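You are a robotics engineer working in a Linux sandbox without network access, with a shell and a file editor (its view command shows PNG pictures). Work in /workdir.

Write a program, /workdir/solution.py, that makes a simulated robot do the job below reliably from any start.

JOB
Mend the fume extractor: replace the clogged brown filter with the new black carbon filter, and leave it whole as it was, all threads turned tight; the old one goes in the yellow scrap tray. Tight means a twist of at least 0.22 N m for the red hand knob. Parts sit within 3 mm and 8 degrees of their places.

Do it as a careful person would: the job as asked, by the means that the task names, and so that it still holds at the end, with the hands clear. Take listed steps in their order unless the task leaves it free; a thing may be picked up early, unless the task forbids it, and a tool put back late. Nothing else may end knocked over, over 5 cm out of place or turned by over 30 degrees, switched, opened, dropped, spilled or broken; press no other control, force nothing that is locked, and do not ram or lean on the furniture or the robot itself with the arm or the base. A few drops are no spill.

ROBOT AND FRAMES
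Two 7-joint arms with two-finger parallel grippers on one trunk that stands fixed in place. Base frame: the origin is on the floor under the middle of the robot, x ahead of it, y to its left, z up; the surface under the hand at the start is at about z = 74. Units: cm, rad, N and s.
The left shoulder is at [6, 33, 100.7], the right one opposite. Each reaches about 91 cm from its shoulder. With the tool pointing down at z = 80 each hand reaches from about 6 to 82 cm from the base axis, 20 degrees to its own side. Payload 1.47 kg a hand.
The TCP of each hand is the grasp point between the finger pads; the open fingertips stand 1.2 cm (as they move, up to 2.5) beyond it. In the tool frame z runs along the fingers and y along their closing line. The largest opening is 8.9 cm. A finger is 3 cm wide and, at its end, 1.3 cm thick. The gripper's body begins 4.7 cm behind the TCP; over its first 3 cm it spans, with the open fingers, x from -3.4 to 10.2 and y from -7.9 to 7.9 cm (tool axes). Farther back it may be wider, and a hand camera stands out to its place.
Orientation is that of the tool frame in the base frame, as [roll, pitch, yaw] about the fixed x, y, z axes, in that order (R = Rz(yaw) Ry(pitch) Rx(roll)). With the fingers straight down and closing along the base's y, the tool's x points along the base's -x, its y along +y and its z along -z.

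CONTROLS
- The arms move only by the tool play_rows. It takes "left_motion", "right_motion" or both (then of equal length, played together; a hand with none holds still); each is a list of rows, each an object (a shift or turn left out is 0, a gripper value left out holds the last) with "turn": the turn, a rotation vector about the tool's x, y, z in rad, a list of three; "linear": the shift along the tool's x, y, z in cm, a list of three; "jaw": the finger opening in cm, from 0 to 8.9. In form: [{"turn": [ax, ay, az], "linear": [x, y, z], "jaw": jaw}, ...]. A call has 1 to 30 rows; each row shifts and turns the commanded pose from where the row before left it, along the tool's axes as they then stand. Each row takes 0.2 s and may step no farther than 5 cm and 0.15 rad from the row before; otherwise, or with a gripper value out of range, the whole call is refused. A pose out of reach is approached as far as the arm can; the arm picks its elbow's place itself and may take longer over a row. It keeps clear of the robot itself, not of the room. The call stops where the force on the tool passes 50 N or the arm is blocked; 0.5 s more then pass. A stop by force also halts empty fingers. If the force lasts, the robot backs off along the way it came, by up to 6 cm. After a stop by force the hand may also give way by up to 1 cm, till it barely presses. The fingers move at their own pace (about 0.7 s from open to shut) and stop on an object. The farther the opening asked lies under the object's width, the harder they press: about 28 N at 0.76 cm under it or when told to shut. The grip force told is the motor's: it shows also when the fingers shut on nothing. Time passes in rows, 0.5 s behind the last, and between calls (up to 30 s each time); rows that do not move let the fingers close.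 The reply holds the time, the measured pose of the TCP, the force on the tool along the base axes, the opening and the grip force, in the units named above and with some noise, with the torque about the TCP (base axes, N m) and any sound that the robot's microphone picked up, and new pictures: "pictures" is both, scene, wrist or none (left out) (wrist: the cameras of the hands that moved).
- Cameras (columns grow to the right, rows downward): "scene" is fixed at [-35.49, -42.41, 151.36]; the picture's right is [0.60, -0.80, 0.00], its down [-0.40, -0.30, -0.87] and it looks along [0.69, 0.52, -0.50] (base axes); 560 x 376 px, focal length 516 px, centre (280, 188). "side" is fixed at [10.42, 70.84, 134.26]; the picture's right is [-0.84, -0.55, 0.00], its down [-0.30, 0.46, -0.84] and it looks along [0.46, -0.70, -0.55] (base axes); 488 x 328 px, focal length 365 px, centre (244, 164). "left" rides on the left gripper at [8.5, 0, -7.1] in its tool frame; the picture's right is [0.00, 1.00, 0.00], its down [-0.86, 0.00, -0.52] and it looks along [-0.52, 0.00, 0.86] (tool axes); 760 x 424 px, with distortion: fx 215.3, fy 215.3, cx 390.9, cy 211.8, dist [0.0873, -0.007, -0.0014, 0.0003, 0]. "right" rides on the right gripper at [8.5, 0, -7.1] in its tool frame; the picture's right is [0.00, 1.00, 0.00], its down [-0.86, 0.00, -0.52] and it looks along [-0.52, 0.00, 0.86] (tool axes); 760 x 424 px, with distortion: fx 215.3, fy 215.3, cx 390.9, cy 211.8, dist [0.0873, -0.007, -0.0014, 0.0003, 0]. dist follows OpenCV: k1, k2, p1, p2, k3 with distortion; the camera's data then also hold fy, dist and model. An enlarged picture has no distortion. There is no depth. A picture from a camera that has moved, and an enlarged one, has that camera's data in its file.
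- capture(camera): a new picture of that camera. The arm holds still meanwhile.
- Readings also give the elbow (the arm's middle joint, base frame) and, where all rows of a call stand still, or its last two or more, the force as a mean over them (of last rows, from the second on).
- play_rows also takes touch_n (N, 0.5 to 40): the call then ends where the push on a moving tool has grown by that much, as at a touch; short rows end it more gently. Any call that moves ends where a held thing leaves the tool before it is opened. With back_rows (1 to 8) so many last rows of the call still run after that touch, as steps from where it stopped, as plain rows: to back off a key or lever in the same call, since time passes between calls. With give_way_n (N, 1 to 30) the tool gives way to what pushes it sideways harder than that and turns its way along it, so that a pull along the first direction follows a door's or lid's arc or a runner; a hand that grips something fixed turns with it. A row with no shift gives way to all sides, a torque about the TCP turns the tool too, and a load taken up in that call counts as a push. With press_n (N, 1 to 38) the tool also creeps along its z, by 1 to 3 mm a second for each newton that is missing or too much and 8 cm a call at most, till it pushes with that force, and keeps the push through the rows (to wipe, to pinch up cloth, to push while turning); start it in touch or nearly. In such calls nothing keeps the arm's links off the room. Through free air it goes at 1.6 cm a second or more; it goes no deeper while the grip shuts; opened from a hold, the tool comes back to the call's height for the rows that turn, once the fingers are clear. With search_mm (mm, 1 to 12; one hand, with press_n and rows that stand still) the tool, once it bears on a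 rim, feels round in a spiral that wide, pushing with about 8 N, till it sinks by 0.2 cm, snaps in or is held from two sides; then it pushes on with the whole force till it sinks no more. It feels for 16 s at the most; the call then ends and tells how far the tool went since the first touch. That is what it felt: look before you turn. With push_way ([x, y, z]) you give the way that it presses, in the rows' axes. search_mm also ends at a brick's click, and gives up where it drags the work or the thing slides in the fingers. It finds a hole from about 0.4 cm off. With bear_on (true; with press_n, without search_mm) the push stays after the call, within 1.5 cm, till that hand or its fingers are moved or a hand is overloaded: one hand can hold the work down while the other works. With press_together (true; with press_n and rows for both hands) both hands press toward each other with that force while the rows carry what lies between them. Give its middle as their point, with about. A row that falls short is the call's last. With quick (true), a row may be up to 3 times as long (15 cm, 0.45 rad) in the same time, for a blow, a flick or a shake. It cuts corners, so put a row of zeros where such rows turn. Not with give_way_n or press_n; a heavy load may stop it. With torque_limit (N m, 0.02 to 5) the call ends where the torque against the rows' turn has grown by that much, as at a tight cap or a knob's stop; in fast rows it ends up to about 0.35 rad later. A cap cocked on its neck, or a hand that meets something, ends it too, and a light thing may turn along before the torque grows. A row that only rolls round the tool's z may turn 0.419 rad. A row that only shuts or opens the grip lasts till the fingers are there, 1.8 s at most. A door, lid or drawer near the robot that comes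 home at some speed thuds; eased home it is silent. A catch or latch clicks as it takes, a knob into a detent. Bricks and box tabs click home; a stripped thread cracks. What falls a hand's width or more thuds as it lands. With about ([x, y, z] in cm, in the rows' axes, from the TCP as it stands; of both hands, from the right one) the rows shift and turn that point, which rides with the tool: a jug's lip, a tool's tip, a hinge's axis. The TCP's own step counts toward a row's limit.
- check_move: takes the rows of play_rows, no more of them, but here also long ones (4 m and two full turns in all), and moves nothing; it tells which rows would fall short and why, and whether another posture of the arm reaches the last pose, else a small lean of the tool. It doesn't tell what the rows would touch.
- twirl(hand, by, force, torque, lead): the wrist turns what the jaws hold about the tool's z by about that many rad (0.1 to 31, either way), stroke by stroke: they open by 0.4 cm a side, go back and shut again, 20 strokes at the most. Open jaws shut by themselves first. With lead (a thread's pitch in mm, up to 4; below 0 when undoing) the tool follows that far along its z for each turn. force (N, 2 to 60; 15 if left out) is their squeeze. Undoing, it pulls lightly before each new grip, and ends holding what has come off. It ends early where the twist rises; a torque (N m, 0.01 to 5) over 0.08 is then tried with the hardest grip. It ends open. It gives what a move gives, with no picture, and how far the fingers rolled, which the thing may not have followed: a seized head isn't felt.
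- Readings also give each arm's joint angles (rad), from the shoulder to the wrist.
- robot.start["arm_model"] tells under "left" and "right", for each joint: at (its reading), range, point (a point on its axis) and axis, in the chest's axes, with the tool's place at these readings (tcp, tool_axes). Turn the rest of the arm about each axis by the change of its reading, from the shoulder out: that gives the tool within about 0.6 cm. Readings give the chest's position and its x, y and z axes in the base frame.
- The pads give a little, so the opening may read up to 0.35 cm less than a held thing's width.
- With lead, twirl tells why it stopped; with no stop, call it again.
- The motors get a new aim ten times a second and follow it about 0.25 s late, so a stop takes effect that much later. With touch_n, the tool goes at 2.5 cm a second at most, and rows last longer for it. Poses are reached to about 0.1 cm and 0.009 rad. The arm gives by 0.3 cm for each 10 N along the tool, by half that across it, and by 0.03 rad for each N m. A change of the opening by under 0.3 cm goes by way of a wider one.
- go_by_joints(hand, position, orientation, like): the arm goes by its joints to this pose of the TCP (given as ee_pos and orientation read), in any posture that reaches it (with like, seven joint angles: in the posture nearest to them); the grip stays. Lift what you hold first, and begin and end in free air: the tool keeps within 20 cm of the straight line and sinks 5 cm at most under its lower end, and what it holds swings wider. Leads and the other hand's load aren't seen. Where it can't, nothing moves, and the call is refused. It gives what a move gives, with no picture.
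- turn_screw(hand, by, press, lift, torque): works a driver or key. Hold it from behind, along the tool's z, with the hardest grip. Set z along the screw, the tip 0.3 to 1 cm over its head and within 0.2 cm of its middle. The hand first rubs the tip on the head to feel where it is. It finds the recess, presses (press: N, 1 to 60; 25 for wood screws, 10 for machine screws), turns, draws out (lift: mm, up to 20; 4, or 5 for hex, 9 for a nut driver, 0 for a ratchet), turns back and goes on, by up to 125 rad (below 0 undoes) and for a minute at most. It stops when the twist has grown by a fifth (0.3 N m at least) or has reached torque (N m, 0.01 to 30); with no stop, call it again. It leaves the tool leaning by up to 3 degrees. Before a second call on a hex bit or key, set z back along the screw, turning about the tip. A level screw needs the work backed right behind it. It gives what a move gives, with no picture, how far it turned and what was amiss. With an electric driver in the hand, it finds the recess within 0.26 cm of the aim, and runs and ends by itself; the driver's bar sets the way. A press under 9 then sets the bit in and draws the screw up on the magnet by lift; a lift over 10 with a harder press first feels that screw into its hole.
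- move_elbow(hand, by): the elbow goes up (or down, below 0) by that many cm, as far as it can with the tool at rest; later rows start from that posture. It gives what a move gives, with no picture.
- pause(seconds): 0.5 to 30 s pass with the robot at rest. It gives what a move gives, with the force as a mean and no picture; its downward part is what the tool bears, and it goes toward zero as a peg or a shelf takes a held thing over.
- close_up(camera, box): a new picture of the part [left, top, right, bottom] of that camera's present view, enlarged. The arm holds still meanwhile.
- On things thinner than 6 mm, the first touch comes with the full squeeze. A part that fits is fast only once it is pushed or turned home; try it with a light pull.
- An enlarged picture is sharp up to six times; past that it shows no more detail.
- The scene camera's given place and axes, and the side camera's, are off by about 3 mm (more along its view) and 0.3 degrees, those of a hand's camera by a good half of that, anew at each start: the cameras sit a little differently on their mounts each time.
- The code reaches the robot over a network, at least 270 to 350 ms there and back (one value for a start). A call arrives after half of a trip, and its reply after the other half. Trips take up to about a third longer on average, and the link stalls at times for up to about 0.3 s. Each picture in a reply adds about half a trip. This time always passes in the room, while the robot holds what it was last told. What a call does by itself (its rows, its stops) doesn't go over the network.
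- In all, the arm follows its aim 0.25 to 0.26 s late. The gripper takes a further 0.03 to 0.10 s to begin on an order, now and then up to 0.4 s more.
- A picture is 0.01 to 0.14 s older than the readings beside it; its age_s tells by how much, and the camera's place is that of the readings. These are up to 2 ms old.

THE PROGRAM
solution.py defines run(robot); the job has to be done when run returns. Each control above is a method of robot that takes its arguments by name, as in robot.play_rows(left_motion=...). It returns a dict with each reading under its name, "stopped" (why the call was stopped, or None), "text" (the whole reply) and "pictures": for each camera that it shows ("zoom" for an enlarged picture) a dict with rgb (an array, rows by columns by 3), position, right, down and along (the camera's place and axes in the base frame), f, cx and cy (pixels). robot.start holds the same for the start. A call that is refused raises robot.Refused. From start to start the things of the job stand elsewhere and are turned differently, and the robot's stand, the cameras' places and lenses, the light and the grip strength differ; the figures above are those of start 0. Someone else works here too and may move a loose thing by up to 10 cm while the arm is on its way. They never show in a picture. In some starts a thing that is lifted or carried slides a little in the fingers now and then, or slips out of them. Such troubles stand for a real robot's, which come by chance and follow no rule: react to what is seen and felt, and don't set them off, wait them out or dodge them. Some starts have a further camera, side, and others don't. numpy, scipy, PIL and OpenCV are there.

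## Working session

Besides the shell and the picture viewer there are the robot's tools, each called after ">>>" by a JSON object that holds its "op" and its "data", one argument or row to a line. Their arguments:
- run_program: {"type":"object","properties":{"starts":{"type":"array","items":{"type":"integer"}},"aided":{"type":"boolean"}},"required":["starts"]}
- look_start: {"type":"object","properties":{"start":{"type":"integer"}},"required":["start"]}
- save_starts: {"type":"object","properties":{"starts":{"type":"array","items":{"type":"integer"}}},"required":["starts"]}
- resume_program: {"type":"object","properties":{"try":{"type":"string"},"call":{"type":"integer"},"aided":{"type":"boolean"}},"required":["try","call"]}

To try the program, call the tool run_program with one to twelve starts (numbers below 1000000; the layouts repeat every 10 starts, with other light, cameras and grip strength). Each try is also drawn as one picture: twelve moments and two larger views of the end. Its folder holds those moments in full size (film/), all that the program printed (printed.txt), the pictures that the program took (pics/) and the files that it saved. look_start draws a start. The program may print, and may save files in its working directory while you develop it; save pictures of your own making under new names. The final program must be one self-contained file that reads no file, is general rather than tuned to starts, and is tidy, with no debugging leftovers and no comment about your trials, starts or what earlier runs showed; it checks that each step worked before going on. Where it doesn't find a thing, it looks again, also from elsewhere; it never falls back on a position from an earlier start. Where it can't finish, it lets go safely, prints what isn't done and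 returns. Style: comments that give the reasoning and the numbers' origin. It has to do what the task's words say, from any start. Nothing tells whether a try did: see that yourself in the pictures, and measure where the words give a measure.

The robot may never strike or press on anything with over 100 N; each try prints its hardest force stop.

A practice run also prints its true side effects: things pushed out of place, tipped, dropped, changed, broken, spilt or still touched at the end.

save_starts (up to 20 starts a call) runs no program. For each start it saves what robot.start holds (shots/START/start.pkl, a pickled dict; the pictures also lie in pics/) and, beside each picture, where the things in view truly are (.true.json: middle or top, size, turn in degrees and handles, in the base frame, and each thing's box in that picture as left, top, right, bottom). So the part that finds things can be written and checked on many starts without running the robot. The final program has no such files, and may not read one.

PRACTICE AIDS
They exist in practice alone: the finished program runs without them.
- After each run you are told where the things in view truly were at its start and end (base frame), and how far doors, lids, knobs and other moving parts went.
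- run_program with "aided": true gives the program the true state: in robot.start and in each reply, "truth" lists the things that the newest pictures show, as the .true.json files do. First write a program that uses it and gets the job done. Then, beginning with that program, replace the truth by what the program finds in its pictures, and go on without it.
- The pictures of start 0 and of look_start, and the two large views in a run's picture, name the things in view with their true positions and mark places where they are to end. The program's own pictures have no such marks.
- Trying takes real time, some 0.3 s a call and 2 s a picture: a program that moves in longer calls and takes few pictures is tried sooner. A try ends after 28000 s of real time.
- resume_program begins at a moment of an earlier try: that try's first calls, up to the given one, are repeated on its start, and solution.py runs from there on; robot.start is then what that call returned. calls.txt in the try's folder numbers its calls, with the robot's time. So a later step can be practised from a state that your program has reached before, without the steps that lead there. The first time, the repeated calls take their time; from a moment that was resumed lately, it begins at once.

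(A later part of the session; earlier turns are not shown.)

```bash
cd /workdir && for f in runs/014_*; do echo $f; cat $f/res.txt; grep ^Trying $f/trace.txt | sort | uniq -c; done
```

```text
runs/014_start30
wire  out d 3.8 h 12.5 dir 178 n82 -> [-3. -0.  9.] tilt 11 ok 33s
wire  in d 6.9 h 12.5 dir -180 n127 -> [-22.   2.   1.] tilt 180
      2 Trying again: staged.
runs/014_start31
wire  out d 7.7 h 12.5 dir -179 n80 -> [-22.  -2.   2.] tilt 180
      1 Trying again: staged.
runs/014_start36
wire  out d 10.0 h 8.6 dir -96 n81 -> [ -0. -11.   5.] tilt 44 ok 193s
wire  in d 10.8 h 8.6 dir -77 n250 -> [  0. -16.   1.] tilt 0 ok 48s
wire  out d 5.4 h 12.5 dir 76 n297 -> [1. 2. 9.] tilt 10 ok 39s
wire  in d 12.1 h 8.6 dir 76 n343 -> [ 2. 16.  1.] tilt 0 ok 50s
wire  out d 2.4 h 12.5 dir 78 n392 -> [ 0. -0.  9.] tilt 0 ok 33s
wire  in d 7.4 h 10.2 dir 76 n436 -> [ 5. 21.  1.] tilt 180
      6 Trying again: staged.
      1 Trying again: the hand did not get where it was sent.
      1 Trying again: the wire guard is no longer where it was seen.
runs/014_start37
wire  out d 5.3 h 12.5 dir -111 n80 -> [-1. -3.  9.] tilt 14 ok 35s
wire  in d 8.6 h 10.2 dir -112 n126 -> [ -1. -22.   1.] tilt 180
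      2 Trying again: staged.
runs/014_start38
wire  out d 6.9 h 12.5 dir 175 n94 -> [-5. -0.  9.] tilt 20 ok 38s
wire  in d 3.4 h 12.5 dir 175 n143 -> [-21.   1.   1.] tilt 180
      2 Trying again: staged.
```

```bash
cd /workdir && ls && cat build.sh && wc -l p1.py p2.py && cat p1.py
```

```text
__pycache__
aided.py
aided2.py
build.sh
cfg.py
dev.py
dims.py
drop.py
ed.py
ex1.py
ex2.py
ex3.py
ex4.py
final.py
final_prev.py
lib0.py
lib1.py
logs.py
m.png
mont.py
p1.py
p1_v2.py
p2.py
p2_v2.py
pics
rect.py
runs
shots
showlog.py
solution.py
start0
t2.py
t3.py
t4.py
t5.py
t6.py
t7.py
t8.py
t9.py
tab.py
tv.py
v0.py
vw.py
#!/bin/sh
# build.sh [extra files...]
cd /workdir; cat p1.py p2.py > final.py; cat final.py "$@" > solution.py; python3 -m py_compile solution.py
  463 p1.py
  843 p2.py
 1306 total
"""Change the filter of the fume extractor with one hand and its camera.

From the bottom up, the extractor's stud carries the filter, the wire guard and the red hand knob.
The hand unscrews the knob, lays knob and guard on the mat, puts the brown filter in the scrap tray
and builds the stack up again round the black filter. Each part is found afresh before it is
gripped, by fitting a model of its edges to a picture; the same fit tells how the part sits in the
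fingers and whether it has come to rest where it should.

Units are cm, rad and N. Sizes of things were measured in the hand camera's pictures.
"""
from dataclasses import dataclass, field, replace
from itertools import islice

import cv2
import numpy as np
from scipy import ndimage
from scipy.optimize import least_squares
from scipy.spatial.transform import Rotation

# ------------------------------------------------------------------------------------- geometry

UP = np.array([0.0, 0.0, 1.0])
SIXTH = np.pi / 3  # the guard has six spokes and the knob six lobes


def turn(vector):
    """Rotation matrix of a rotation vector, or of each in an array of them."""
    return Rotation.from_rotvec(vector).as_matrix()


def length(vector):
    return np.linalg.norm(vector, axis=-1)


def unit(vector):
    return vector / np.maximum(length(vector), 1e-9)[..., None]


def wrap(angle, period=2 * np.pi):
    return (angle + period / 2) % period - period / 2


def at(xy, z):
    return np.array([xy[0], xy[1], z], float)


def circle(count):
    """Level unit vectors, evenly spread."""
    angle = np.arange(count) * 2 * np.pi / count
    return np.stack([np.cos(angle), np.sin(angle), 0 * angle], -1)


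def lean(axis):
    """The shortest rotation that takes the vertical to this axis."""
    about = np.cross(UP, axis)
    return turn(unit(about) * np.arctan2(length(about), axis[2]))


def angle_between(axes, others):
    return np.arccos(np.clip((np.trace(axes.T @ others) - 1) / 2, -1, 1))


@dataclass
class Pose:
    """A place and three axes, the columns of R. A part's place is the middle of its underside."""
    p: np.ndarray
    R: np.ndarray = field(default_factory=lambda: np.eye(3))

    def __matmul__(self, other):
        return Pose(self.point(other.p), self.R @ other.R)

    def inverse(self):
        return Pose(-self.p @ self.R, self.R.T)

    def point(self, local):
        return self.p + np.asarray(local) @ self.R.T

    def shifted(self, by):
        return Pose(self.p + by, self.R)

    def near(self, other, distance, angle):
        return length(self.p - other.p) < distance and angle_between(self.R, other.R) < angle

    def spun_like(self, other):
        """Of the six spins that look alike, the one nearest to that of another pose."""
        x = other.R[:, 0] @ self.R
        return Pose(self.p, self.R @ turn(UP * SIXTH * np.round(np.arctan2(x[1], x[0]) / SIXTH)))

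    @property
    def axis(self):
        return self.R[:, 2]

    @property
    def tilt(self):
        return np.arccos(np.clip(self.axis[2], -1, 1))

    @property
    def spin(self):
        level = lean(self.axis).T @ self.R
        return np.arctan2(level[1, 0], level[0, 0])


# ---------------------------------------------------------------------------------------- parts

# What an edge looks like, going outward across it: any change of colour, the start of blue, the
# end of a dark hole, a thin wire, the end of red, and the end of red where only an outline shows.
STEP, BLUE, HOLE, WIRE, RED, FLANK = range(6)


def edge(kind, points, tangents, outward, faces):
    """Rows that describe points of an edge; faces are the normals of the two faces meeting there."""
    columns = np.broadcast_arrays(points, tangents, outward, *faces)
    return np.column_stack([*columns, np.full(len(points), kind)])


def ring(kind, radius, z, count, face=UP):
    out = circle(count)
    faces = (UP, -UP) if kind == WIRE else (face, out if kind in (STEP, RED) else face)
    outward = out + face if kind == RED else out
    return edge(kind, out * np.reshape(radius, (-1, 1)) + z * UP, np.cross(UP, out), outward, faces)


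def filter_edges():
    """A disc with a blue rim 0.25 wide, and a blue hub with a bore."""
    return [ring(BLUE, 5.25, 1.0, 60), ring(STEP, 1.2, 2.6, 24), ring(HOLE, 0.36, 2.6, 12)]


def guard_edges():
    """A dome of four wire rings and six spokes, and a hub with a bore."""
    dome = [(2.2, 1.9), (3.3, 1.65), (4.4, 1.05), (5.4, 0.12)]
    rows = [ring(STEP, 1.2, 2.9, 24), ring(HOLE, 0.36, 2.9, 12)]
    rows += [ring(WIRE, radius, z, 24) @ spun(np.pi / 24) for radius, z in dome]
    out = circle(6)
    for (r0, z0), (r1, z1) in zip(dome, dome[1:]):
        middle = out * (r0 + r1) / 2 + UP * (z0 + z1) / 2
        rows.append(edge(WIRE, middle, unit(out * (r1 - r0) + UP * (z1 - z0)), np.cross(UP, out), (UP, -UP)))
    return rows


def spun(angle):
    """Multiplier that turns the rows of an edge about the part's axis."""
    matrix = np.eye(16)
    matrix[:15, :15] = np.kron(np.eye(5), turn(UP * angle).T)
    return matrix


def knob_edges():
    """A body whose radius swings from 1.80 at a lobe to 1.62 between two, on a round boss, with a bore."""
    radius = 1.71 + 0.09 * np.cos(np.arange(36) * SIXTH)
    rows = [ring(RED, radius, 2.0, 36), ring(RED, radius, 0.6, 36, -UP),
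            ring(HOLE, 0.305, 2.0, 12), ring(HOLE, 0.305, 0.0, 12, -UP)]
    out = circle(18)  # the body hides the boss unless it is seen from below or from the side
    rows.append(edge(STEP, 0.9 * out, np.cross(UP, out), out, (-UP, 0.5 * out - UP)))
    out = circle(6)
    flanks = (out @ turn(UP * SIXTH / 2), out @ turn(-UP * SIXTH / 2))
    return rows + [edge(FLANK, 1.8 * out + z * UP, UP, out, flanks) for z in (0.95, 1.3, 1.65)]


@dataclass(eq=False)
class Part:
    name: str
    edges: np.ndarray
    radius: float
    body: float  # its height without the hub
    height: float
    mark: float  # height of the middle of what gives the part away in a picture
    width: float  # of the hub or knob that is gripped
    depth: float  # how far the fingertips reach down past its top
    seat: float  # height of its underside over the table when it sits on the stud

    def middle(self, pose):
        return pose.point(UP * self.mark)

    def lowest(self, pose):
        """Height of its lowest point."""
        if self is KNOB:
            return pose.point(self.edges[:, :3])[:, 2].min()
        return pose.p[2] - self.radius * np.sin(pose.tilt)

    def bulk(self, pose):
        """Points on both its faces, too close together for the stud to hide between them."""
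        return pose.point(np.vstack([share * self.radius * circle(24) + z * UP
                                     for share in (0.25, 0.5, 0.75, 1.0) for z in (0, self.body)]))


KNOB = Part("red hand knob", np.vstack(knob_edges()), 1.8, 2.0, 2.0, 1.3, 3.5, 1.7, 10.45)
GUARD = Part("wire guard", np.vstack(guard_edges()), 5.6, 2.0, 2.9, 2.9, 2.3, 0.8, 7.55)
OLD = Part("brown filter", np.vstack(filter_edges()), 5.5, 1.0, 2.6, 1.8, 2.3, 1.3, 6.6)
NEW = replace(OLD, name="black filter")

# -------------------------------------------------------------------------------------- pictures

# The hand camera in the tool frame, from the robot's description; columns: right, down, along.
MOUNT = Pose(np.array([8.5, 0.0, -7.1]), np.array([[0, -0.8559, -0.5172], [1, 0, 0], [0, -0.5172, 0.8559]]))
TIP = 2.5  # fingertips beyond the TCP when they are nearly shut


def camera_pose(picture):
    return Pose(np.array(picture["position"], float),
                np.array([picture["right"], picture["down"], picture["along"]], float).T)


def blueness(rgb):
    """About 0.4 on the filters' rim and hub, and 0.15 at most on the pale blue mat."""
    return (rgb[..., 2] - rgb[..., 0]) / (rgb[..., 2] + rgb[..., 0] + 20)


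def redness(rgb):
    """0.4 to 0.65 on the knob, even where it shines pink, and near or under 0 on brown and yellow."""
    red, green, blue = np.moveaxis(rgb, -1, 0)
    return (red - green - np.maximum(green - blue, 0)) / (red + 20)


def yellowness(rgb):
    """About 0.55 on the tray, and 0.25 at most on the brown filter."""
    red, green, blue = np.moveaxis(rgb, -1, 0)
    return (np.minimum(red, 1.3 * green) - blue) / (red + blue + 20)


class View:
    """A picture with the pose of its camera and, for a hand camera, that of the tool."""

    def __init__(self, picture, camera, tool=None, gap=0.0):
        self.rgb = picture["rgb"].astype(np.float32)
        self.camera, self.tool, self.gap = camera, tool, gap
        self.focal = np.array([picture["f"], picture.get("fy", picture["f"])])
        self.centre = np.array([picture["cx"], picture["cy"]]) - 0.5  # a pixel's middle is at +0.5
        self.dist = picture.get("dist")

    def project(self, points):
        local = (points - self.camera.p) @ self.camera.R
        xy = local[..., :2] / np.maximum(local[..., 2:], 0.1)
        if self.dist is not None:
            k1, k2, p1, p2, k3 = self.dist
            x, y = xy[..., 0], xy[..., 1]
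            r2 = np.minimum(x * x + y * y, 6.0)  # the polynomial folds back far outside the picture
            gain = 1 + r2 * (k1 + r2 * (k2 + r2 * k3))
            xy = np.stack([x * gain + 2 * p1 * x * y + p2 * (r2 + 2 * x * x),
                           y * gain + 2 * p2 * x * y + p1 * (r2 + 2 * y * y)], -1)
        return xy * self.focal + self.centre

    def scale(self, points):
        """Pixels for each cm at these points."""
        return self.focal[0] / np.maximum((points - self.camera.p) @ self.camera.R[:, 2], 1.0)

    def read(self, pixels, image=None):
        """Values at an array of pixel positions, rows by columns by 2; zero outside the picture."""
        return cv2.remap(self.rgb if image is None else image, pixels.astype(np.float32), None, cv2.INTER_LINEAR)

    def plan(self, middle, half, cell):
        """The picture as it falls on a level square round a point, and the places of the cells."""
        steps = np.arange(-half, half + cell / 2, cell)
        x, y = np.meshgrid(steps, steps, indexing="ij")
        places = middle + np.stack([x, y, 0 * x], -1)
        blur = max(0.4 * cell * float(self.scale(middle)), 0.5)
        return self.read(self.project(places), cv2.GaussianBlur(self.rgb, (0, 0), min(blur, 4.0))), places

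    def along_ray(self, point, z):
        """Where the line of sight through a point has the height z; either may be many."""
        ray = point - self.camera.p
        return self.camera.p + ((z - self.camera.p[2]) / ray[..., 2])[..., None] * ray

    def shows(self, points):
        """Which points lie in the picture and not behind a finger."""
        pixels = self.project(points)
        shown = np.all((pixels > 3) & (pixels < np.array(self.rgb.shape[1::-1]) - 4), -1)
        if self.tool is not None:
            local = self.tool.inverse().point(points)
            for x in (1.5, 0.0, -1.5):  # a finger is 3 wide, and thickens from 1.3 at its end
                share = (MOUNT.p[0] - x) / np.maximum(MOUNT.p[0] - local[..., 0], 1e-3)
                crossing = MOUNT.p + share[..., None] * (local - MOUNT.p)
                aside, back = np.abs(crossing[..., 1]) - self.gap / 2, TIP - crossing[..., 2]
                shown &= ~((share < 1) & (back > 0) & (aside > 0) & (aside < 1.3 + 0.5 * back))
        return shown

    def grain(self, point):
        """Which way edges as far off as this point run, as cosine and sine of twice their normal's angle."""
        scale = float(self.scale(point))
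        image = cv2.GaussianBlur(self.rgb, (0, 0), max(0.7, 0.04 * scale))
        gx, gy = (cv2.Sobel(image, cv2.CV_32F, dx, 1 - dx, scale=1 / 8) for dx in (1, 0))
        xx, yy, xy = (cv2.GaussianBlur((a * b).sum(-1), (0, 0), 0.13 * scale)
                      for a, b in ((gx, gx), (gy, gy), (gx, gy)))
        total = xx + yy + (45 / scale) ** 2 + 1.0  # keeps noise and soft shadows from counting
        return np.dstack([(xx - yy) / total, 2 * xy / total])


# ---------------------------------------------------------------------------------- finding parts

@dataclass
class Sighting:
    pose: Pose
    quality: float  # share of the edges in view that the picture bears out


def edges_in_view(view, part, pose):
    """The edge points that should show: places in the part, picture normals and kinds."""
    local, kinds = part.edges[:, :3], part.edges[:, 15].astype(int)
    points = pose.point(local)
    tangent, outward, face_a, face_b = (part.edges[:, i:i + 3] @ pose.R.T for i in (3, 6, 9, 12))
    to_camera = unit(view.camera.p - points)
    facing_a, facing_b = (face_a * to_camera).sum(1), (face_b * to_camera).sum(1)
    faces_seen = (facing_a > 0).astype(int) + (facing_b > 0)
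    keep = (faces_seen > 0) & view.shows(points) & ~((kinds == FLANK) & (faces_seen == 2))
    keep &= (kinds != HOLE) | (facing_a > 0.35)  # a bore seen at a glancing angle is a mere slit
    kinds = np.where((kinds == RED) & (faces_seen == 2), STEP, np.where(kinds == FLANK, RED, kinds))
    pixels = view.project(points)
    along = unit(view.project(points + 0.02 * tangent) - pixels)
    normals = np.stack([along[:, 1], -along[:, 0]], -1)
    normals *= np.where(((view.project(points + 0.02 * outward) - pixels) * normals).sum(1) < 0, -1, 1)[:, None]
    return local[keep], normals[keep], kinds[keep]


def find_edges(view, points, normals, kinds, reach):
    """Look across each edge, up to reach; gives where it shows best, in pixels, and how clearly.

    A clearness of 1 is about the faintest real edge: 8 grey levels, or 0.1 in hue.
    """
    pitch, half_wire = 0.025, 4
    count = int(reach / pitch) + 12
    offsets = np.arange(-count, count + 1) * pitch
    scale = view.scale(points)[:, None]
    pixels = view.project(points)
    line = pixels[:, None] + (offsets * scale)[..., None] * normals[:, None]
    side = (0.06 * scale * normals[:, ::-1] * [1, -1])[:, None]
    colours = sum(view.read(line + k * side) for k in (-1, 0, 1)) / 3
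    sigma = max(1.5, 0.7 / (pitch * float(scale.mean())))
    blur = np.hypot(sigma, 1.0 / (pitch * float(scale.mean())))

    def rise(values):
        return ndimage.gaussian_filter1d(values, sigma, axis=1, order=1) * blur * np.sqrt(2 * np.pi)

    change = rise(colours)
    both_sides = -(np.roll(change, half_wire, 1) * np.roll(change, -half_wire, 1)).sum(-1)
    responses = np.stack([length(change) / 14, change @ [-1, 0, 1] / 15, change.sum(-1) / 20,
                          np.sqrt(np.maximum(both_sides, 0)) / 14, change @ [-1, 1.5, -0.5] / 25])
    response = responses[kinds, np.arange(len(kinds))]
    favoured = np.sqrt(np.maximum(response, 0)) * np.exp(-0.5 * (offsets / reach) ** 2)
    peak = (response >= np.roll(response, 1, 1)) & (response >= np.roll(response, -1, 1))
    favoured *= peak & (np.abs(offsets) <= reach)
    best = np.clip(favoured.argmax(1), 1, 2 * count - 1)
    before, top, after = (response[np.arange(len(best)), best + k] for k in (-1, 0, 1))
    offset = offsets[best] + pitch * np.clip((after - before) / np.maximum(4 * top - 2 * (before + after), 1e-6), -1, 1)
    return pixels + offset[:, None] * scale * normals, top * (favoured.max(1) > 0)


def refine(view, part, guess, sway=0.3):
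    """Draw a part's edges onto those of the picture; sway is the doubt about the guess's axis."""
    middle = UP * part.mark

    def moved(x):
        R = guess.R @ turn(x[3:])
        return Pose(guess.point(middle) + x[:3] - R @ middle, R)

    x = np.zeros(6)
    doubt = np.array([2.0, 2.0, 2.0, sway, sway, 1.0])
    for reach in (0.5, 0.4, 0.3, 0.2, 0.15, 0.15):
        local, normals, kinds = edges_in_view(view, part, moved(x))
        if len(local) < 0.2 * len(part.edges):
            return Sighting(guess, 0.0)
        points = moved(x).point(local)
        scale = view.scale(points)
        found, clearness = find_edges(view, points, normals, kinds, reach)

        def misses(y):
            return ((view.project(moved(y).point(local)) - found) * normals).sum(1) / scale

        slope = np.stack([(misses(x + 1e-3 * e) - misses(x)) / 1e-3 for e in np.eye(6)], 1)
        for _ in range(4):  # an edge is good to 0.05 cm; those far off count less and less
            miss = misses(x)
            weight = np.clip(clearness, 0, 1) ** 2 / (1 + (miss / (0.3 * reach)) ** 2) ** 2 / 0.05 ** 2
            x = x - np.linalg.solve(slope.T @ (weight[:, None] * slope) + np.diag(doubt ** -2.0),
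                                    slope.T @ (weight * miss) + x / doubt ** 2)
    borne_out = (np.abs(misses(x)) < np.maximum(0.07, 0.8 / scale)) & (clearness > 0.7)
    return Sighting(moved(x), float(borne_out.mean()))


def agreement(view, grain, edges, places, axes):
    """For many poses at once: how well the picture's grain runs along these edges."""
    points = places[:, None] + edges[:, :3] @ axes.transpose(0, 2, 1)
    tangent, face_a, face_b = (edges[:, i:i + 3] @ axes.transpose(0, 2, 1) for i in (3, 9, 12))
    to_camera = view.camera.p - points
    seen = ((face_a * to_camera).sum(-1) > 0) | ((face_b * to_camera).sum(-1) > 0)
    pixels = view.project(points)
    u, v = np.moveaxis(unit(view.project(points + 0.05 * tangent) - pixels), -1, 0)
    cosine, sine = np.moveaxis(view.read(pixels, grain), -1, 0)
    return (seen * (cosine * (v * v - u * u) - sine * 2 * u * v)).sum(1) / np.maximum(seen.sum(1), 1)


def marks(view, part, middle, half):
    """Points on the lines of sight to what may be this part: red blobs, blue hubs or pale hubs with a hole."""
    cell = 0.1
    image, places = view.plan(middle, half, cell)
    if part is GUARD:
        grey = np.log(image.sum(-1) + 30)
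        around = [np.roll(grey, np.round(0.75 * way[:2] / cell).astype(int), (0, 1)) for way in circle(8)]
        around = np.sort(around, 0)
        score = around[0] - ndimage.gaussian_filter(grey, 1.0) - 0.5 * (around[6] - around[0])
        score *= ndimage.uniform_filter(np.abs(blueness(image)), 15) < 0.2
        floor = 0.03
    else:
        mask = redness(image) > 0.25 if part is KNOB else blueness(image) > 0.27
        score = ndimage.gaussian_filter(ndimage.distance_transform_edt(ndimage.binary_fill_holes(
            ndimage.binary_opening(mask, iterations=4) if part is KNOB else
            ndimage.binary_opening(ndimage.binary_closing(mask, iterations=5), iterations=7))), 3.0) * cell
        floor = 0.6
    peaks = (score == ndimage.maximum_filter(score, 21)) & (score > floor)
    return places[peaks][np.argsort(-score[peaks])[:8]]


def leanings(part):
    """Orientations worth trying: a disc may lean steeply on the housing, the knob may lie any way."""
    step, most = (np.pi / 12, np.pi) if part is KNOB else (0.14, 1.26)
    vectors = [tilt * way for tilt in np.arange(0, most + 0.01, step)
               for way in circle(max(1, round(2 * np.pi * np.sin(tilt) / step)))]
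    return turn(np.array(vectors))


def best_spin(view, grain, part, pose):
    axes = pose.R @ turn(np.outer(np.arange(-15, 15) * SIXTH / 30, UP))
    scores = agreement(view, grain, part.edges, np.tile(pose.p, (len(axes), 1)), axes)
    return Pose(pose.p, axes[scores.argmax()])


def track(view, part, guess, grain=None):
    """Fit a part that should lie within about 0.5 cm of the guess, however it is spun."""
    # The axis is held at first: free from the outset, the small knob can settle at a false slant.
    rough = refine(view, part, guess, 0.01).pose
    if part in (KNOB, GUARD):
        rough = best_spin(view, view.grain(guess.p) if grain is None else grain, part, rough)
    return refine(view, part, refine(view, part, rough, 0.01).pose)


def track_either_way(view, part, guess, grain=None):
    """One fit, or two for the knob, whose outline is much the same upside down."""
    fit = track(view, part, guess, grain)
    if part is not KNOB:
        return [fit]
    flipped = fit.pose @ Pose(2 * UP * part.mark, np.diag([1.0, -1.0, -1.0]))
    return [fit, track(view, part, flipped, grain)]


def best_first(fits):
    return sorted(fits, key=lambda fit: -fit.quality)


def sightings(view, part, points, heights, axes, mark=None):
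    """Fit the part on each line of sight, from the three best of these heights and orientations."""
    mark = part.mark if mark is None else mark
    fits = []
    for point in points:
        grain = view.grain(point)
        tried = np.tile(axes, (len(heights), 1, 1))
        places = np.repeat(view.along_ray(point, heights), len(axes), 0) - mark * tried[:, :, 2]
        for i in np.argsort(-agreement(view, grain, part.edges[::2], places, tried))[:3]:
            fits += track_either_way(view, part, Pose(places[i], tried[i]), grain)
    return best_first(fits)


def is_brown(view, pose):
    """Whether a filter's face is brown: red less blue over their sum is 0.28 on it, and 0 on carbon."""
    points = pose.point(np.vstack([radius * circle(24) + UP for radius in (2.8, 3.8, 4.6)]))
    colours = view.read(view.project(points)[None])[0][view.shows(points)]
    return len(colours) > 0 and np.median(-blueness(colours)) > 0.11
```

```bash
cd /workdir && sed -n 1,420p p2.py
```

```text
# ------------------------------------------------------------------------------------------- hand

TABLE = 74.0  # as described; measured anew once the knob has been found
OPEN = 4.8  # opening for a grip: 0.6 to spare on each side of the knob
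POSTURE = [0.5, 0.3, 0.0, 1.7, 0.0, 1.2, -2.3]  # joints of an arm reaching ahead, elbow up, tool down
PITCH = (-1.13, 0.61)  # camera side up, camera side down: beyond these the gripper's body meets the table
YAWS = sorted(np.arange(-2, 20) * np.pi / 12 - 0.3, key=abs)  # all that the wrist can do, the easiest first


class Setback(Exception):
    """A step went wrong in a way that a fresh look and another try can mend."""


class Unfinished(Exception):
    """The job cannot be taken further."""


def rows_through(poses):
    steps = [before.inverse() @ after for before, after in zip(poses, poses[1:])]
    return [{"linear": step.p.tolist(), "turn": Rotation.from_matrix(step.R).as_rotvec().tolist()} for step in steps]


class Hand:
    def __init__(self, robot, side):
        self.robot, self.side = robot, side
        self.sign = 1 if side == "left" else -1
        self.reply = robot.start
        self.shoulder = np.array([6.0, 33.0 * self.sign])
        self.load = None  # the part in the fingers
        self.mount = MOUNT  # until it is calibrated
        self.lens = robot.start["pictures"][side]
        # The camera's reported pose is off the tool's readings by a constant. With that taken
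        # out, each picture also tells where the tool stood, which a picture's reply does not.
        given, nominal = camera_pose(self.lens), self.pose @ MOUNT
        self.offset = Pose(given.p - nominal.p, given.R @ nominal.R.T)

    def reading(self, name):
        return self.reply[f"{self.side}_{name}"]

    @property
    def pose(self):
        return Pose(np.array(self.reading("ee_pos"), float),
                    Rotation.from_euler("xyz", self.reading("orientation")).as_matrix())

    @property
    def gap(self):
        return self.reading("finger_gap")

    def downward(self, yaw=0.0, pitch=0.0):
        """Tool axes with the fingers down. Yaw 0 has the camera toward the robot; the wrist has
        most of a full turn left from there, outward."""
        return turn(UP * self.sign * (0.3 + yaw)) @ turn([0, -pitch, 0]) @ np.diag([-1.0, 1.0, -1.0])

    def holds(self, part):
        return abs(self.gap - part.width) < 0.5 and self.reading("grip_force") > 5

    def way(self, target, step, arc=0.14):
        """Poses along the straight line to a target, rolling the way round that the wrist can go."""
        start = self.pose
        relative = start.R.T @ target.R
        roll = np.arctan2(relative[1, 0] - relative[0, 1], relative[0, 0] + relative[1, 1])
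        swing = Rotation.from_matrix(relative @ turn(-UP * roll)).as_rotvec()
        wrist = self.reading("joint angles")[6] - self.sign * roll
        if abs(roll) > 0.6 and abs(wrist) > np.pi:
            roll += self.sign * np.sign(wrist) * 2 * np.pi
        shift = target.p - start.p
        count = max(1, int(np.ceil(max(length(shift) / step, np.hypot(roll, length(swing)) / arc))))
        return [Pose(start.p + shift * t, start.R @ turn(swing * t) @ turn(UP * roll * t))
                for t in np.linspace(0, 1, count + 1)]

    def reaches(self, target):
        rows = rows_through(self.way(target, 20.0, 0.6))
        return "every row is in reach" in self.robot.check_move(**{f"{self.side}_motion": rows})["text"]

    def play(self, rows, **options):
        """Play any number of rows; tells whether they were stopped."""
        for first in range(0, len(rows), 30):
            self.reply = self.robot.play_rows(**{f"{self.side}_motion": rows[first:first + 30]}, **options)
            if self.load is not None and not self.holds(self.load):
                name, self.load = self.load.name, None
                raise Setback(f"the {name} slipped out of the fingers")
            if self.reply["stopped"]:
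                return True
        return False

    def follow(self, poses):
        """Move through free air, as far as the arm reaches. A still row lets the lagging arm catch up."""
        if self.play(rows_through(poses) + [{}]):
            raise Setback("the hand was stopped on its way")

    def go(self, target, step=4.0):
        self.follow(self.way(target, step))

    def rise(self, z):
        if self.pose.p[2] < z - 0.5:
            self.go(Pose(at(self.pose.p, z), self.pose.R), 2.0)

    def back_off(self):
        self.go(self.pose.shifted(-self.pose.axis * 4.5), 1.5)

    def feel(self, target, force=6.0, step=0.5):
        """Move gently until something is touched; tells whether it was."""
        return self.play(rows_through(self.way(target, step)) + [{}], touch_n=force)

    def settle(self, target, within=0.05):
        """Friction leaves the arm 0.1 cm off; sending it again by what is missing halves that."""
        for _ in range(6):
            miss = self.pose.p - target.p
            there = length(miss[:2]) < within and self.pose.near(target, within + 0.06, 0.014)
            if there or self.feel(target):
                return

    def open(self):
        self.load = None
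        if abs(self.gap - OPEN) > 0.2:
            self.play([{"jaw": OPEN}])

    def shut(self, part):
        self.play([{"jaw": 0.0}])
        if not self.holds(part):
            raise Setback(f"the fingers missed the {part.name}")
        self.load = part

    def twirl(self, **options):
        self.load = None
        self.reply = self.robot.twirl(hand=self.side, force=30, **options)
        return self.reply["stopped"] or ""

    def unfold(self):
        """Rows can leave the shoulder cramped or the wrist turned over; high in free air, undo that."""
        off = np.abs(np.subtract(self.reading("joint angles"), POSTURE))
        if max(off[0], off[2]) > 1.0 or off[4] > 1.8:
            try:
                self.reply = self.robot.go_by_joints(hand=self.side, position=self.reading("ee_pos"),
                                                     orientation=self.reading("orientation"), like=POSTURE)
            except self.robot.Refused:
                pass  # the present posture will have to do

    def look(self, point=None, radius=None):
        """A whole picture, or one enlarged to show a ball of this radius round a point."""
        if point is None:
            picture = self.robot.capture(camera=self.side)["pictures"][self.side]
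        else:
            whole = View(self.lens, self.pose @ self.mount)
            size = np.array(whole.rgb.shape[1::-1])
            half = float(np.clip(radius * whole.scale(point), 40, size[1] / 2))
            middle = np.clip(whole.project(point), half, size - half)
            box = [int(value) for value in (*(middle - half), *(middle + half))]
            picture = self.robot.close_up(camera=self.side, box=box)["pictures"]["zoom"]
        given = camera_pose(picture)
        tool = Pose(given.p - self.offset.p, self.offset.R.T @ given.R) @ MOUNT.inverse()
        return View(picture, tool @ self.mount, tool, self.gap)


def gripper_points(gap):
    """Points on the fingers, the gripper's body and the wrist, and on the camera's line of sight."""
    fingers = [(x, side * (gap / 2 + thick * (1.3 + 0.5 * (TIP - z))), z)
               for x in (-1.5, 0, 1.5) for side in (-1, 1) for thick in np.linspace(0, 1, 5)
               for z in (TIP, 1, -0.5, -2, -3.5)]
    body = [(x, y, z) for x in np.linspace(-3.4, 10.2, 8) for y in np.linspace(-7.9, 7.9, 9) for z in (-4.7, -7.7)]
    wrist = [4.5 * circle(12) + z * UP for z in range(-11, -30, -3)]
    return np.vstack([fingers, body, *wrist, np.outer(np.linspace(0.3, 1, 6), MOUNT.p)])


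def upright_pitch(axis):
    """The tool's pitch at which a part with this axis, in the tool frame, stands upright."""
    return np.arctan2(-axis[0], -axis[2])


def laying_pitch(axis):
    """The pitch for laying a part down: upright, or on its side where the hand cannot pitch that far.

    Let go within 0.45 of upright, the knob falls onto its foot: it tips over only at 0.6.
    """
    pitch = upright_pitch(axis)
    if abs(pitch - np.clip(pitch, *PITCH)) > 0.45:
        pitch -= np.sign(pitch) * np.pi / 2
    return np.clip(pitch, *PITCH)


# -------------------------------------------------------------------------------------------- job

STUD_TOP = 11.5  # over the table
HOUSING = 6.6  # half the width of the extractor's square housing, and also its height
TRAY_HALF, TRAY_RIM, TRAY_FLOOR = 8.0, 3.0, 0.4
CARRY = 3.8  # a load's height over the table: it clears by 0.9 a part that someone has moved in its way
TRAVEL = 19.0  # TCP over the table at which the fingertips clear even a disc that leans on the stud
LOOKOUT = 30.0  # TCP over the table at which the camera sees the whole mat
SURE = 0.55  # true fits have a quality of 0.6 to 1, fits to clutter one of about 0.4
TORQUE = 0.35  # N m; 0.22 is asked for, and the rest is margin for the sensor's noise
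TRIES = 16


class Job:
    def __init__(self, robot):
        self.robot = robot
        self.hand = None  # the one in use: the worker, but for fetching what it cannot reach
        self.worker = self.helper = None
        self.table = TABLE
        self.stud = None  # its place on the table, with the axes of the housing
        self.guard_spin = 0.0
        self.tray = None
        self.mat = False  # for each cell round the extractor, whether the mat has been seen there
        self.free = None  # places on the mat, with the room round each
        self.known = {}  # where each part lay when last seen
        self.held = None  # pose of the part in the fingers, in the tool frame
        self.shunned = []  # tool axes with which a grip has just gone wrong
        self.tight = False

    # ---- getting the bearings

    def find_extractor(self):
        """Pick the hand on the extractor's side, and gauge the stud and that hand's camera."""
        left, right = Hand(self.robot, "left"), Hand(self.robot, "right")
        guard = self.spot_stack(right) or self.spot_stack(left)
        for xy in ((45, 0), (45, -20), (40, 15), (58, -10)):
            if guard is None:
                self.stand_aside(left)
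                right.go(Pose(at(xy, TABLE + LOOKOUT + 4), right.downward()))
                guard = self.spot_stack(right)
        if guard is None:
            raise Unfinished("the extractor is nowhere to be seen")
        self.worker, self.helper = (left, right) if guard.p[1] > 1 else (right, left)
        self.stand_aside(self.helper)
        self.hand = self.worker
        self.stud = Pose(at(guard.p, self.table))
        self.to_lookout()
        self.hand.open()
        guard = self.spot_stack(self.hand)
        if guard is None:
            raise Unfinished("what looked like the extractor is none")
        self.calibrate(guard.shifted(UP * (KNOB.seat - GUARD.seat)).p)

    @staticmethod
    def stand_aside(hand):
        hand.go(Pose(at((30, 45 * hand.sign), TABLE + 38), hand.downward()))

    @staticmethod
    def spot_stack(hand):
        """The guard's pose, if a red blob has a level guard and a brown filter under it.

        The leaflet's pictures of the same parts fail this, since they stand on a slant.
        """
        knob_z = TABLE + KNOB.seat + KNOB.mark
        for point in marks(hand.look(), KNOB, np.array([60.0, 0.0, knob_z]), 32):
            view = hand.look(point, 10)
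            fit = sightings(view, GUARD, [point], knob_z + np.arange(-4, 4.1, 0.5), np.eye(3)[None],
                            KNOB.seat + KNOB.mark - GUARD.seat)[0]
            if (fit.quality > 0.4 and fit.pose.tilt < 0.2 and abs(fit.pose.p[2] - TABLE - GUARD.seat) < 5
                    and is_brown(view, fit.pose.shifted(UP * (OLD.seat - GUARD.seat)))):
                return fit.pose
        return None

    def calibrate(self, foot):
        """Look at the knob from all round, and solve for its place and the camera's on the hand.

        The camera sits up to 0.3 cm off its given place, while the bores have 0.06 cm of play on
        the stud. Views half a turn apart see that error with opposite signs.
        """
        hand, views, pixels = self.hand, [], []
        for shift, yaw, pitch in (((0, 0, 13), 0, 0), ((0, 0, 8), 0, 0), ((0, 0, 8), 1.5, 0), ((0, 0, 8), 3, 0),
                                  ((0, 4 * hand.sign, 8.5), 1.5, 0), ((-4, 0, 8), 0, 0.35), ((0, 0, 5.5), 0, 0)):
            hand.go(Pose(foot + shift, hand.downward(yaw, pitch)))
            hand.play([{}])
            view = hand.look(foot, 7.5)
            fits = sightings(view, KNOB, marks(view, KNOB, foot + UP * KNOB.mark, 3),
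                             foot[2] + KNOB.mark + np.arange(-1.5, 1.6, 0.5), np.eye(3)[None])
            if fits and fits[0].quality > 0.7 and fits[0].pose.tilt < 0.15:
                views.append(view)
                pixels.append(view.project(fits[0].pose.point(UP * KNOB.height)))
                foot = np.mean([foot, fits[0].pose.p], 0)
        if len(views) < 5:
            raise Unfinished("the knob cannot be made out well enough to gauge the stud")

        def misses(x):
            """In units of what is to be expected: 0.4 px, and 0.2 cm and 0.003 rad for the mount."""
            hand.mount = MOUNT @ Pose(x[3:6], turn(x[6:]))
            for view in views:
                view.camera = view.tool @ hand.mount
            off = [(view.project(x[:3]) - pixel) / 0.4 for view, pixel in zip(views, pixels)]
            return np.concatenate(off + [x[3:6] / 0.2, x[6:] / 0.003])

        x = least_squares(misses, np.r_[foot + UP * KNOB.height, np.zeros(6)], loss="soft_l1",
                          x_scale=[1] * 6 + [0.02] * 3).x
        misses(x)
        self.table = x[2] - KNOB.height - KNOB.seat
        self.stud = Pose(at(x, self.table), self.housing_axes(views[0], at(x, self.table + HOUSING)))
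        self.guard_spin = track(views[1], GUARD, self.seat(GUARD)).pose.spin
        self.known = {part: self.seat(part) for part in (KNOB, GUARD, OLD)}

    @staticmethod
    def housing_axes(view, top):
        sides = circle(4)
        outline = np.vstack([edge(STEP, HOUSING * sides + along * np.cross(UP, sides), np.cross(UP, sides),
                                  sides, (UP, UP)) for along in np.linspace(-6, 6, 9)])
        axes = turn(np.outer(np.radians(np.arange(-45, 45, 2)), UP))
        return axes[agreement(view, view.grain(top), outline, np.tile(top, (len(axes), 1)), axes).argmax()]

    def seat(self, part):
        return Pose(self.stud.p + UP * part.seat, turn(UP * self.guard_spin))

    # ---- looking

    def to_lookout(self, shift=(-13, 0), yaw=0.0):
        """High over the mat; the default shift from the stud brings all of the mat into view."""
        hand = self.hand
        out = self.stud.p[:2] + shift - hand.shoulder
        xy = hand.shoulder + out * min(1.0, 62 / length(out))  # as far as the arm reaches that high
        self.pass_over(Pose(at(xy, self.table + LOOKOUT), hand.downward(yaw)))
        hand.unfold()

    def survey(self):
        """Find the free parts of the mat, the spare filter while it lies there, and the tray."""
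        for shift in ((-13, 0), (-8, 14), (-8, -16), (-18, 8), (2, 6)):
            self.to_lookout(shift)
            view = self.hand.look()
            self.map_mat(view)
            if NEW in self.known and not self.on_stud(self.known[NEW]):
                for fit in self.scan(view, NEW, self.known[NEW].p + UP * NEW.mark, 14)[:1]:
                    self.known[NEW] = fit.pose
            tray = self.spot_tray(view)
            if tray is not None:
                self.tray = tray
                return
        raise Unfinished("the scrap tray is nowhere to be seen")

    def spot_tray(self, view):
        cell = 0.25
        image, places = view.plan(self.stud.p + [-8, 0, TRAY_RIM], 45, cell)
        labels, count = ndimage.label(ndimage.binary_closing(yellowness(image) > 0.38, iterations=2))
        if count == 0:
            return None
        yellow = places[labels == np.bincount(labels.ravel())[1:].argmax() + 1]
        # Seen from aside, the near wall widens the blob. A line of sight that meets the tray's
        # foot crosses the rim's level outside the rim, and one that meets the rim lands on the
        # table outside the foot: what the two outlines share is the tray itself.
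        outlines = [cv2.convexHull(points[:, :2].astype(np.float32))
                    for points in (yellow, view.along_ray(yellow, self.table))]
        shared = cv2.intersectConvexConvex(*outlines)[1]
        if shared is None:
            return None
        middle, size, angle = cv2.minAreaRect(shared)
        if max(abs(side - 2 * TRAY_HALF) for side in size) > 1.8:
            return None
        return Pose(at(middle, self.table), turn(UP * np.radians(angle)))

    def map_mat(self, view):
        """The mat is what has the commonest colour round the extractor; all else is in the way."""
        cell = 0.5
        image, places = view.plan(self.stud.p, 32, cell)
        grey = np.log(image + 10)
        tint = grey - grey.mean(-1, keepdims=True)
        distance = length(places - self.stud.p)
        near = (distance > 9) & (distance < 22) & view.shows(places)
        samples = tint[near][::5]
        commonest = samples[(length(samples[:, None] - samples) < 0.03).sum(1).argmax()]
        alike = (length(tint - commonest) < 0.06) & view.shows(places)
        brightness = grey.mean(-1) - np.median(grey.mean(-1)[alike & near])
        self.mat = self.mat | ndimage.binary_closing(alike & (brightness > -0.55) & (brightness < 0.35))
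        self.free = places[self.mat], ndimage.distance_transform_edt(self.mat)[self.mat] * cell

    def free_spots(self, part, spacious=False):
        """Places to lay a part down, best first and apart from each other."""
        places, room = self.free
        taken = [(pose.p, other.radius) for other, pose in self.known.items() if other is not part]
        if part is KNOB and self.on_stud(self.known[OLD]) and not spacious:  # leave the large guard its place
            taken += [(spot, GUARD.radius) for spot in islice(self.free_spots(GUARD), 1)]
        for place, radius in taken:
            room = np.minimum(room, length((places - place)[:, :2]) - radius)
        distance = length(places - self.stud.p)
        reach = np.maximum(*(length(places[:, :2] - hand.shoulder) for hand in (self.hand, self.worker)))
        # Room counts up to 2.5 all round, or 8 for a slanting hand; then come a short way, and
        # that nothing is carried over the place.
        score = np.minimum(room - part.radius, 8 if spacious else 2.5) - 0.04 * distance - 0.01 * reach
        for end in [self.tray.p] + [place for place, _ in taken]:
            route = np.linspace(at(self.stud.p, 0), at(end, 0), 20)[:, :2]
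            aside = length(places[:, None, :2] - route).min(1)
            score -= 0.1 * np.maximum(NEW.radius + part.radius + 2 - aside, 0)
        # 13.5 from the stud, the gripper's body clears the stack; 66 is the reach with the tool down.
        score[(room < part.radius + 0.3) | (distance < 13.5) | (reach < 28) | (reach > 66)] = -np.inf
        while np.isfinite(score).any():
            spot = places[score.argmax()]
            yield spot
            score[length(places - spot) < part.radius + 4] = -np.inf

    def plausible(self, view, part, fit):
        """A good fit, of the right colour, to something that rests on what is there to rest on.

        Behind the extractor that is the table alone, as far back as 22: the leaflet stands there,
        and the knobs printed on it seem to hover or to lie beyond it.
        """
        ahead, aside, _ = self.stud.inverse().point(fit.pose.p)
        # Distance is told by size alone: to 0.5 cm from 15 cm away, to 2 cm from 35.
        slack = 0.15 + (length(fit.pose.p - view.camera.p) / 26) ** 2
        if max(abs(ahead), abs(aside)) < HOUSING + part.radius:
            support = STUD_TOP
        else:
            support = TRAY_RIM if ahead < HOUSING else 0.0
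        return (fit.quality > SURE and ahead < 22 and -slack < part.lowest(fit.pose) - self.table < support + slack
                and (part not in (OLD, NEW) or is_brown(view, fit.pose) == (part is OLD)))

    def scan(self, view, part, middle, half):
        """All that passes for this part in a square round a point, however it lies; best first."""
        points = list(marks(view, part, middle, half))
        if part is GUARD and length((middle - self.stud.p)[:2]) < half:  # the stud may fill its hole
            points.append(part.middle(self.seat(part)))
        kept = []
        for fit in sightings(view, part, points, self.table + part.mark + np.arange(-0.5, 12, 1.0), leanings(part)):
            if self.plausible(view, part, fit) and all(length(fit.pose.p - other.pose.p) > 5 for other in kept):
                kept.append(fit)
        return kept

    def see(self, part, guess):
        """The part's pose from a close look, if it is at or near the guess."""
        middle = part.middle(guess)
        view = self.hand.look(middle, 7.5)
        fits = [fit for fit in track_either_way(view, part, guess) if self.plausible(view, part, fit)]
        if not any(fit.quality > 0.75 for fit in fits):
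```

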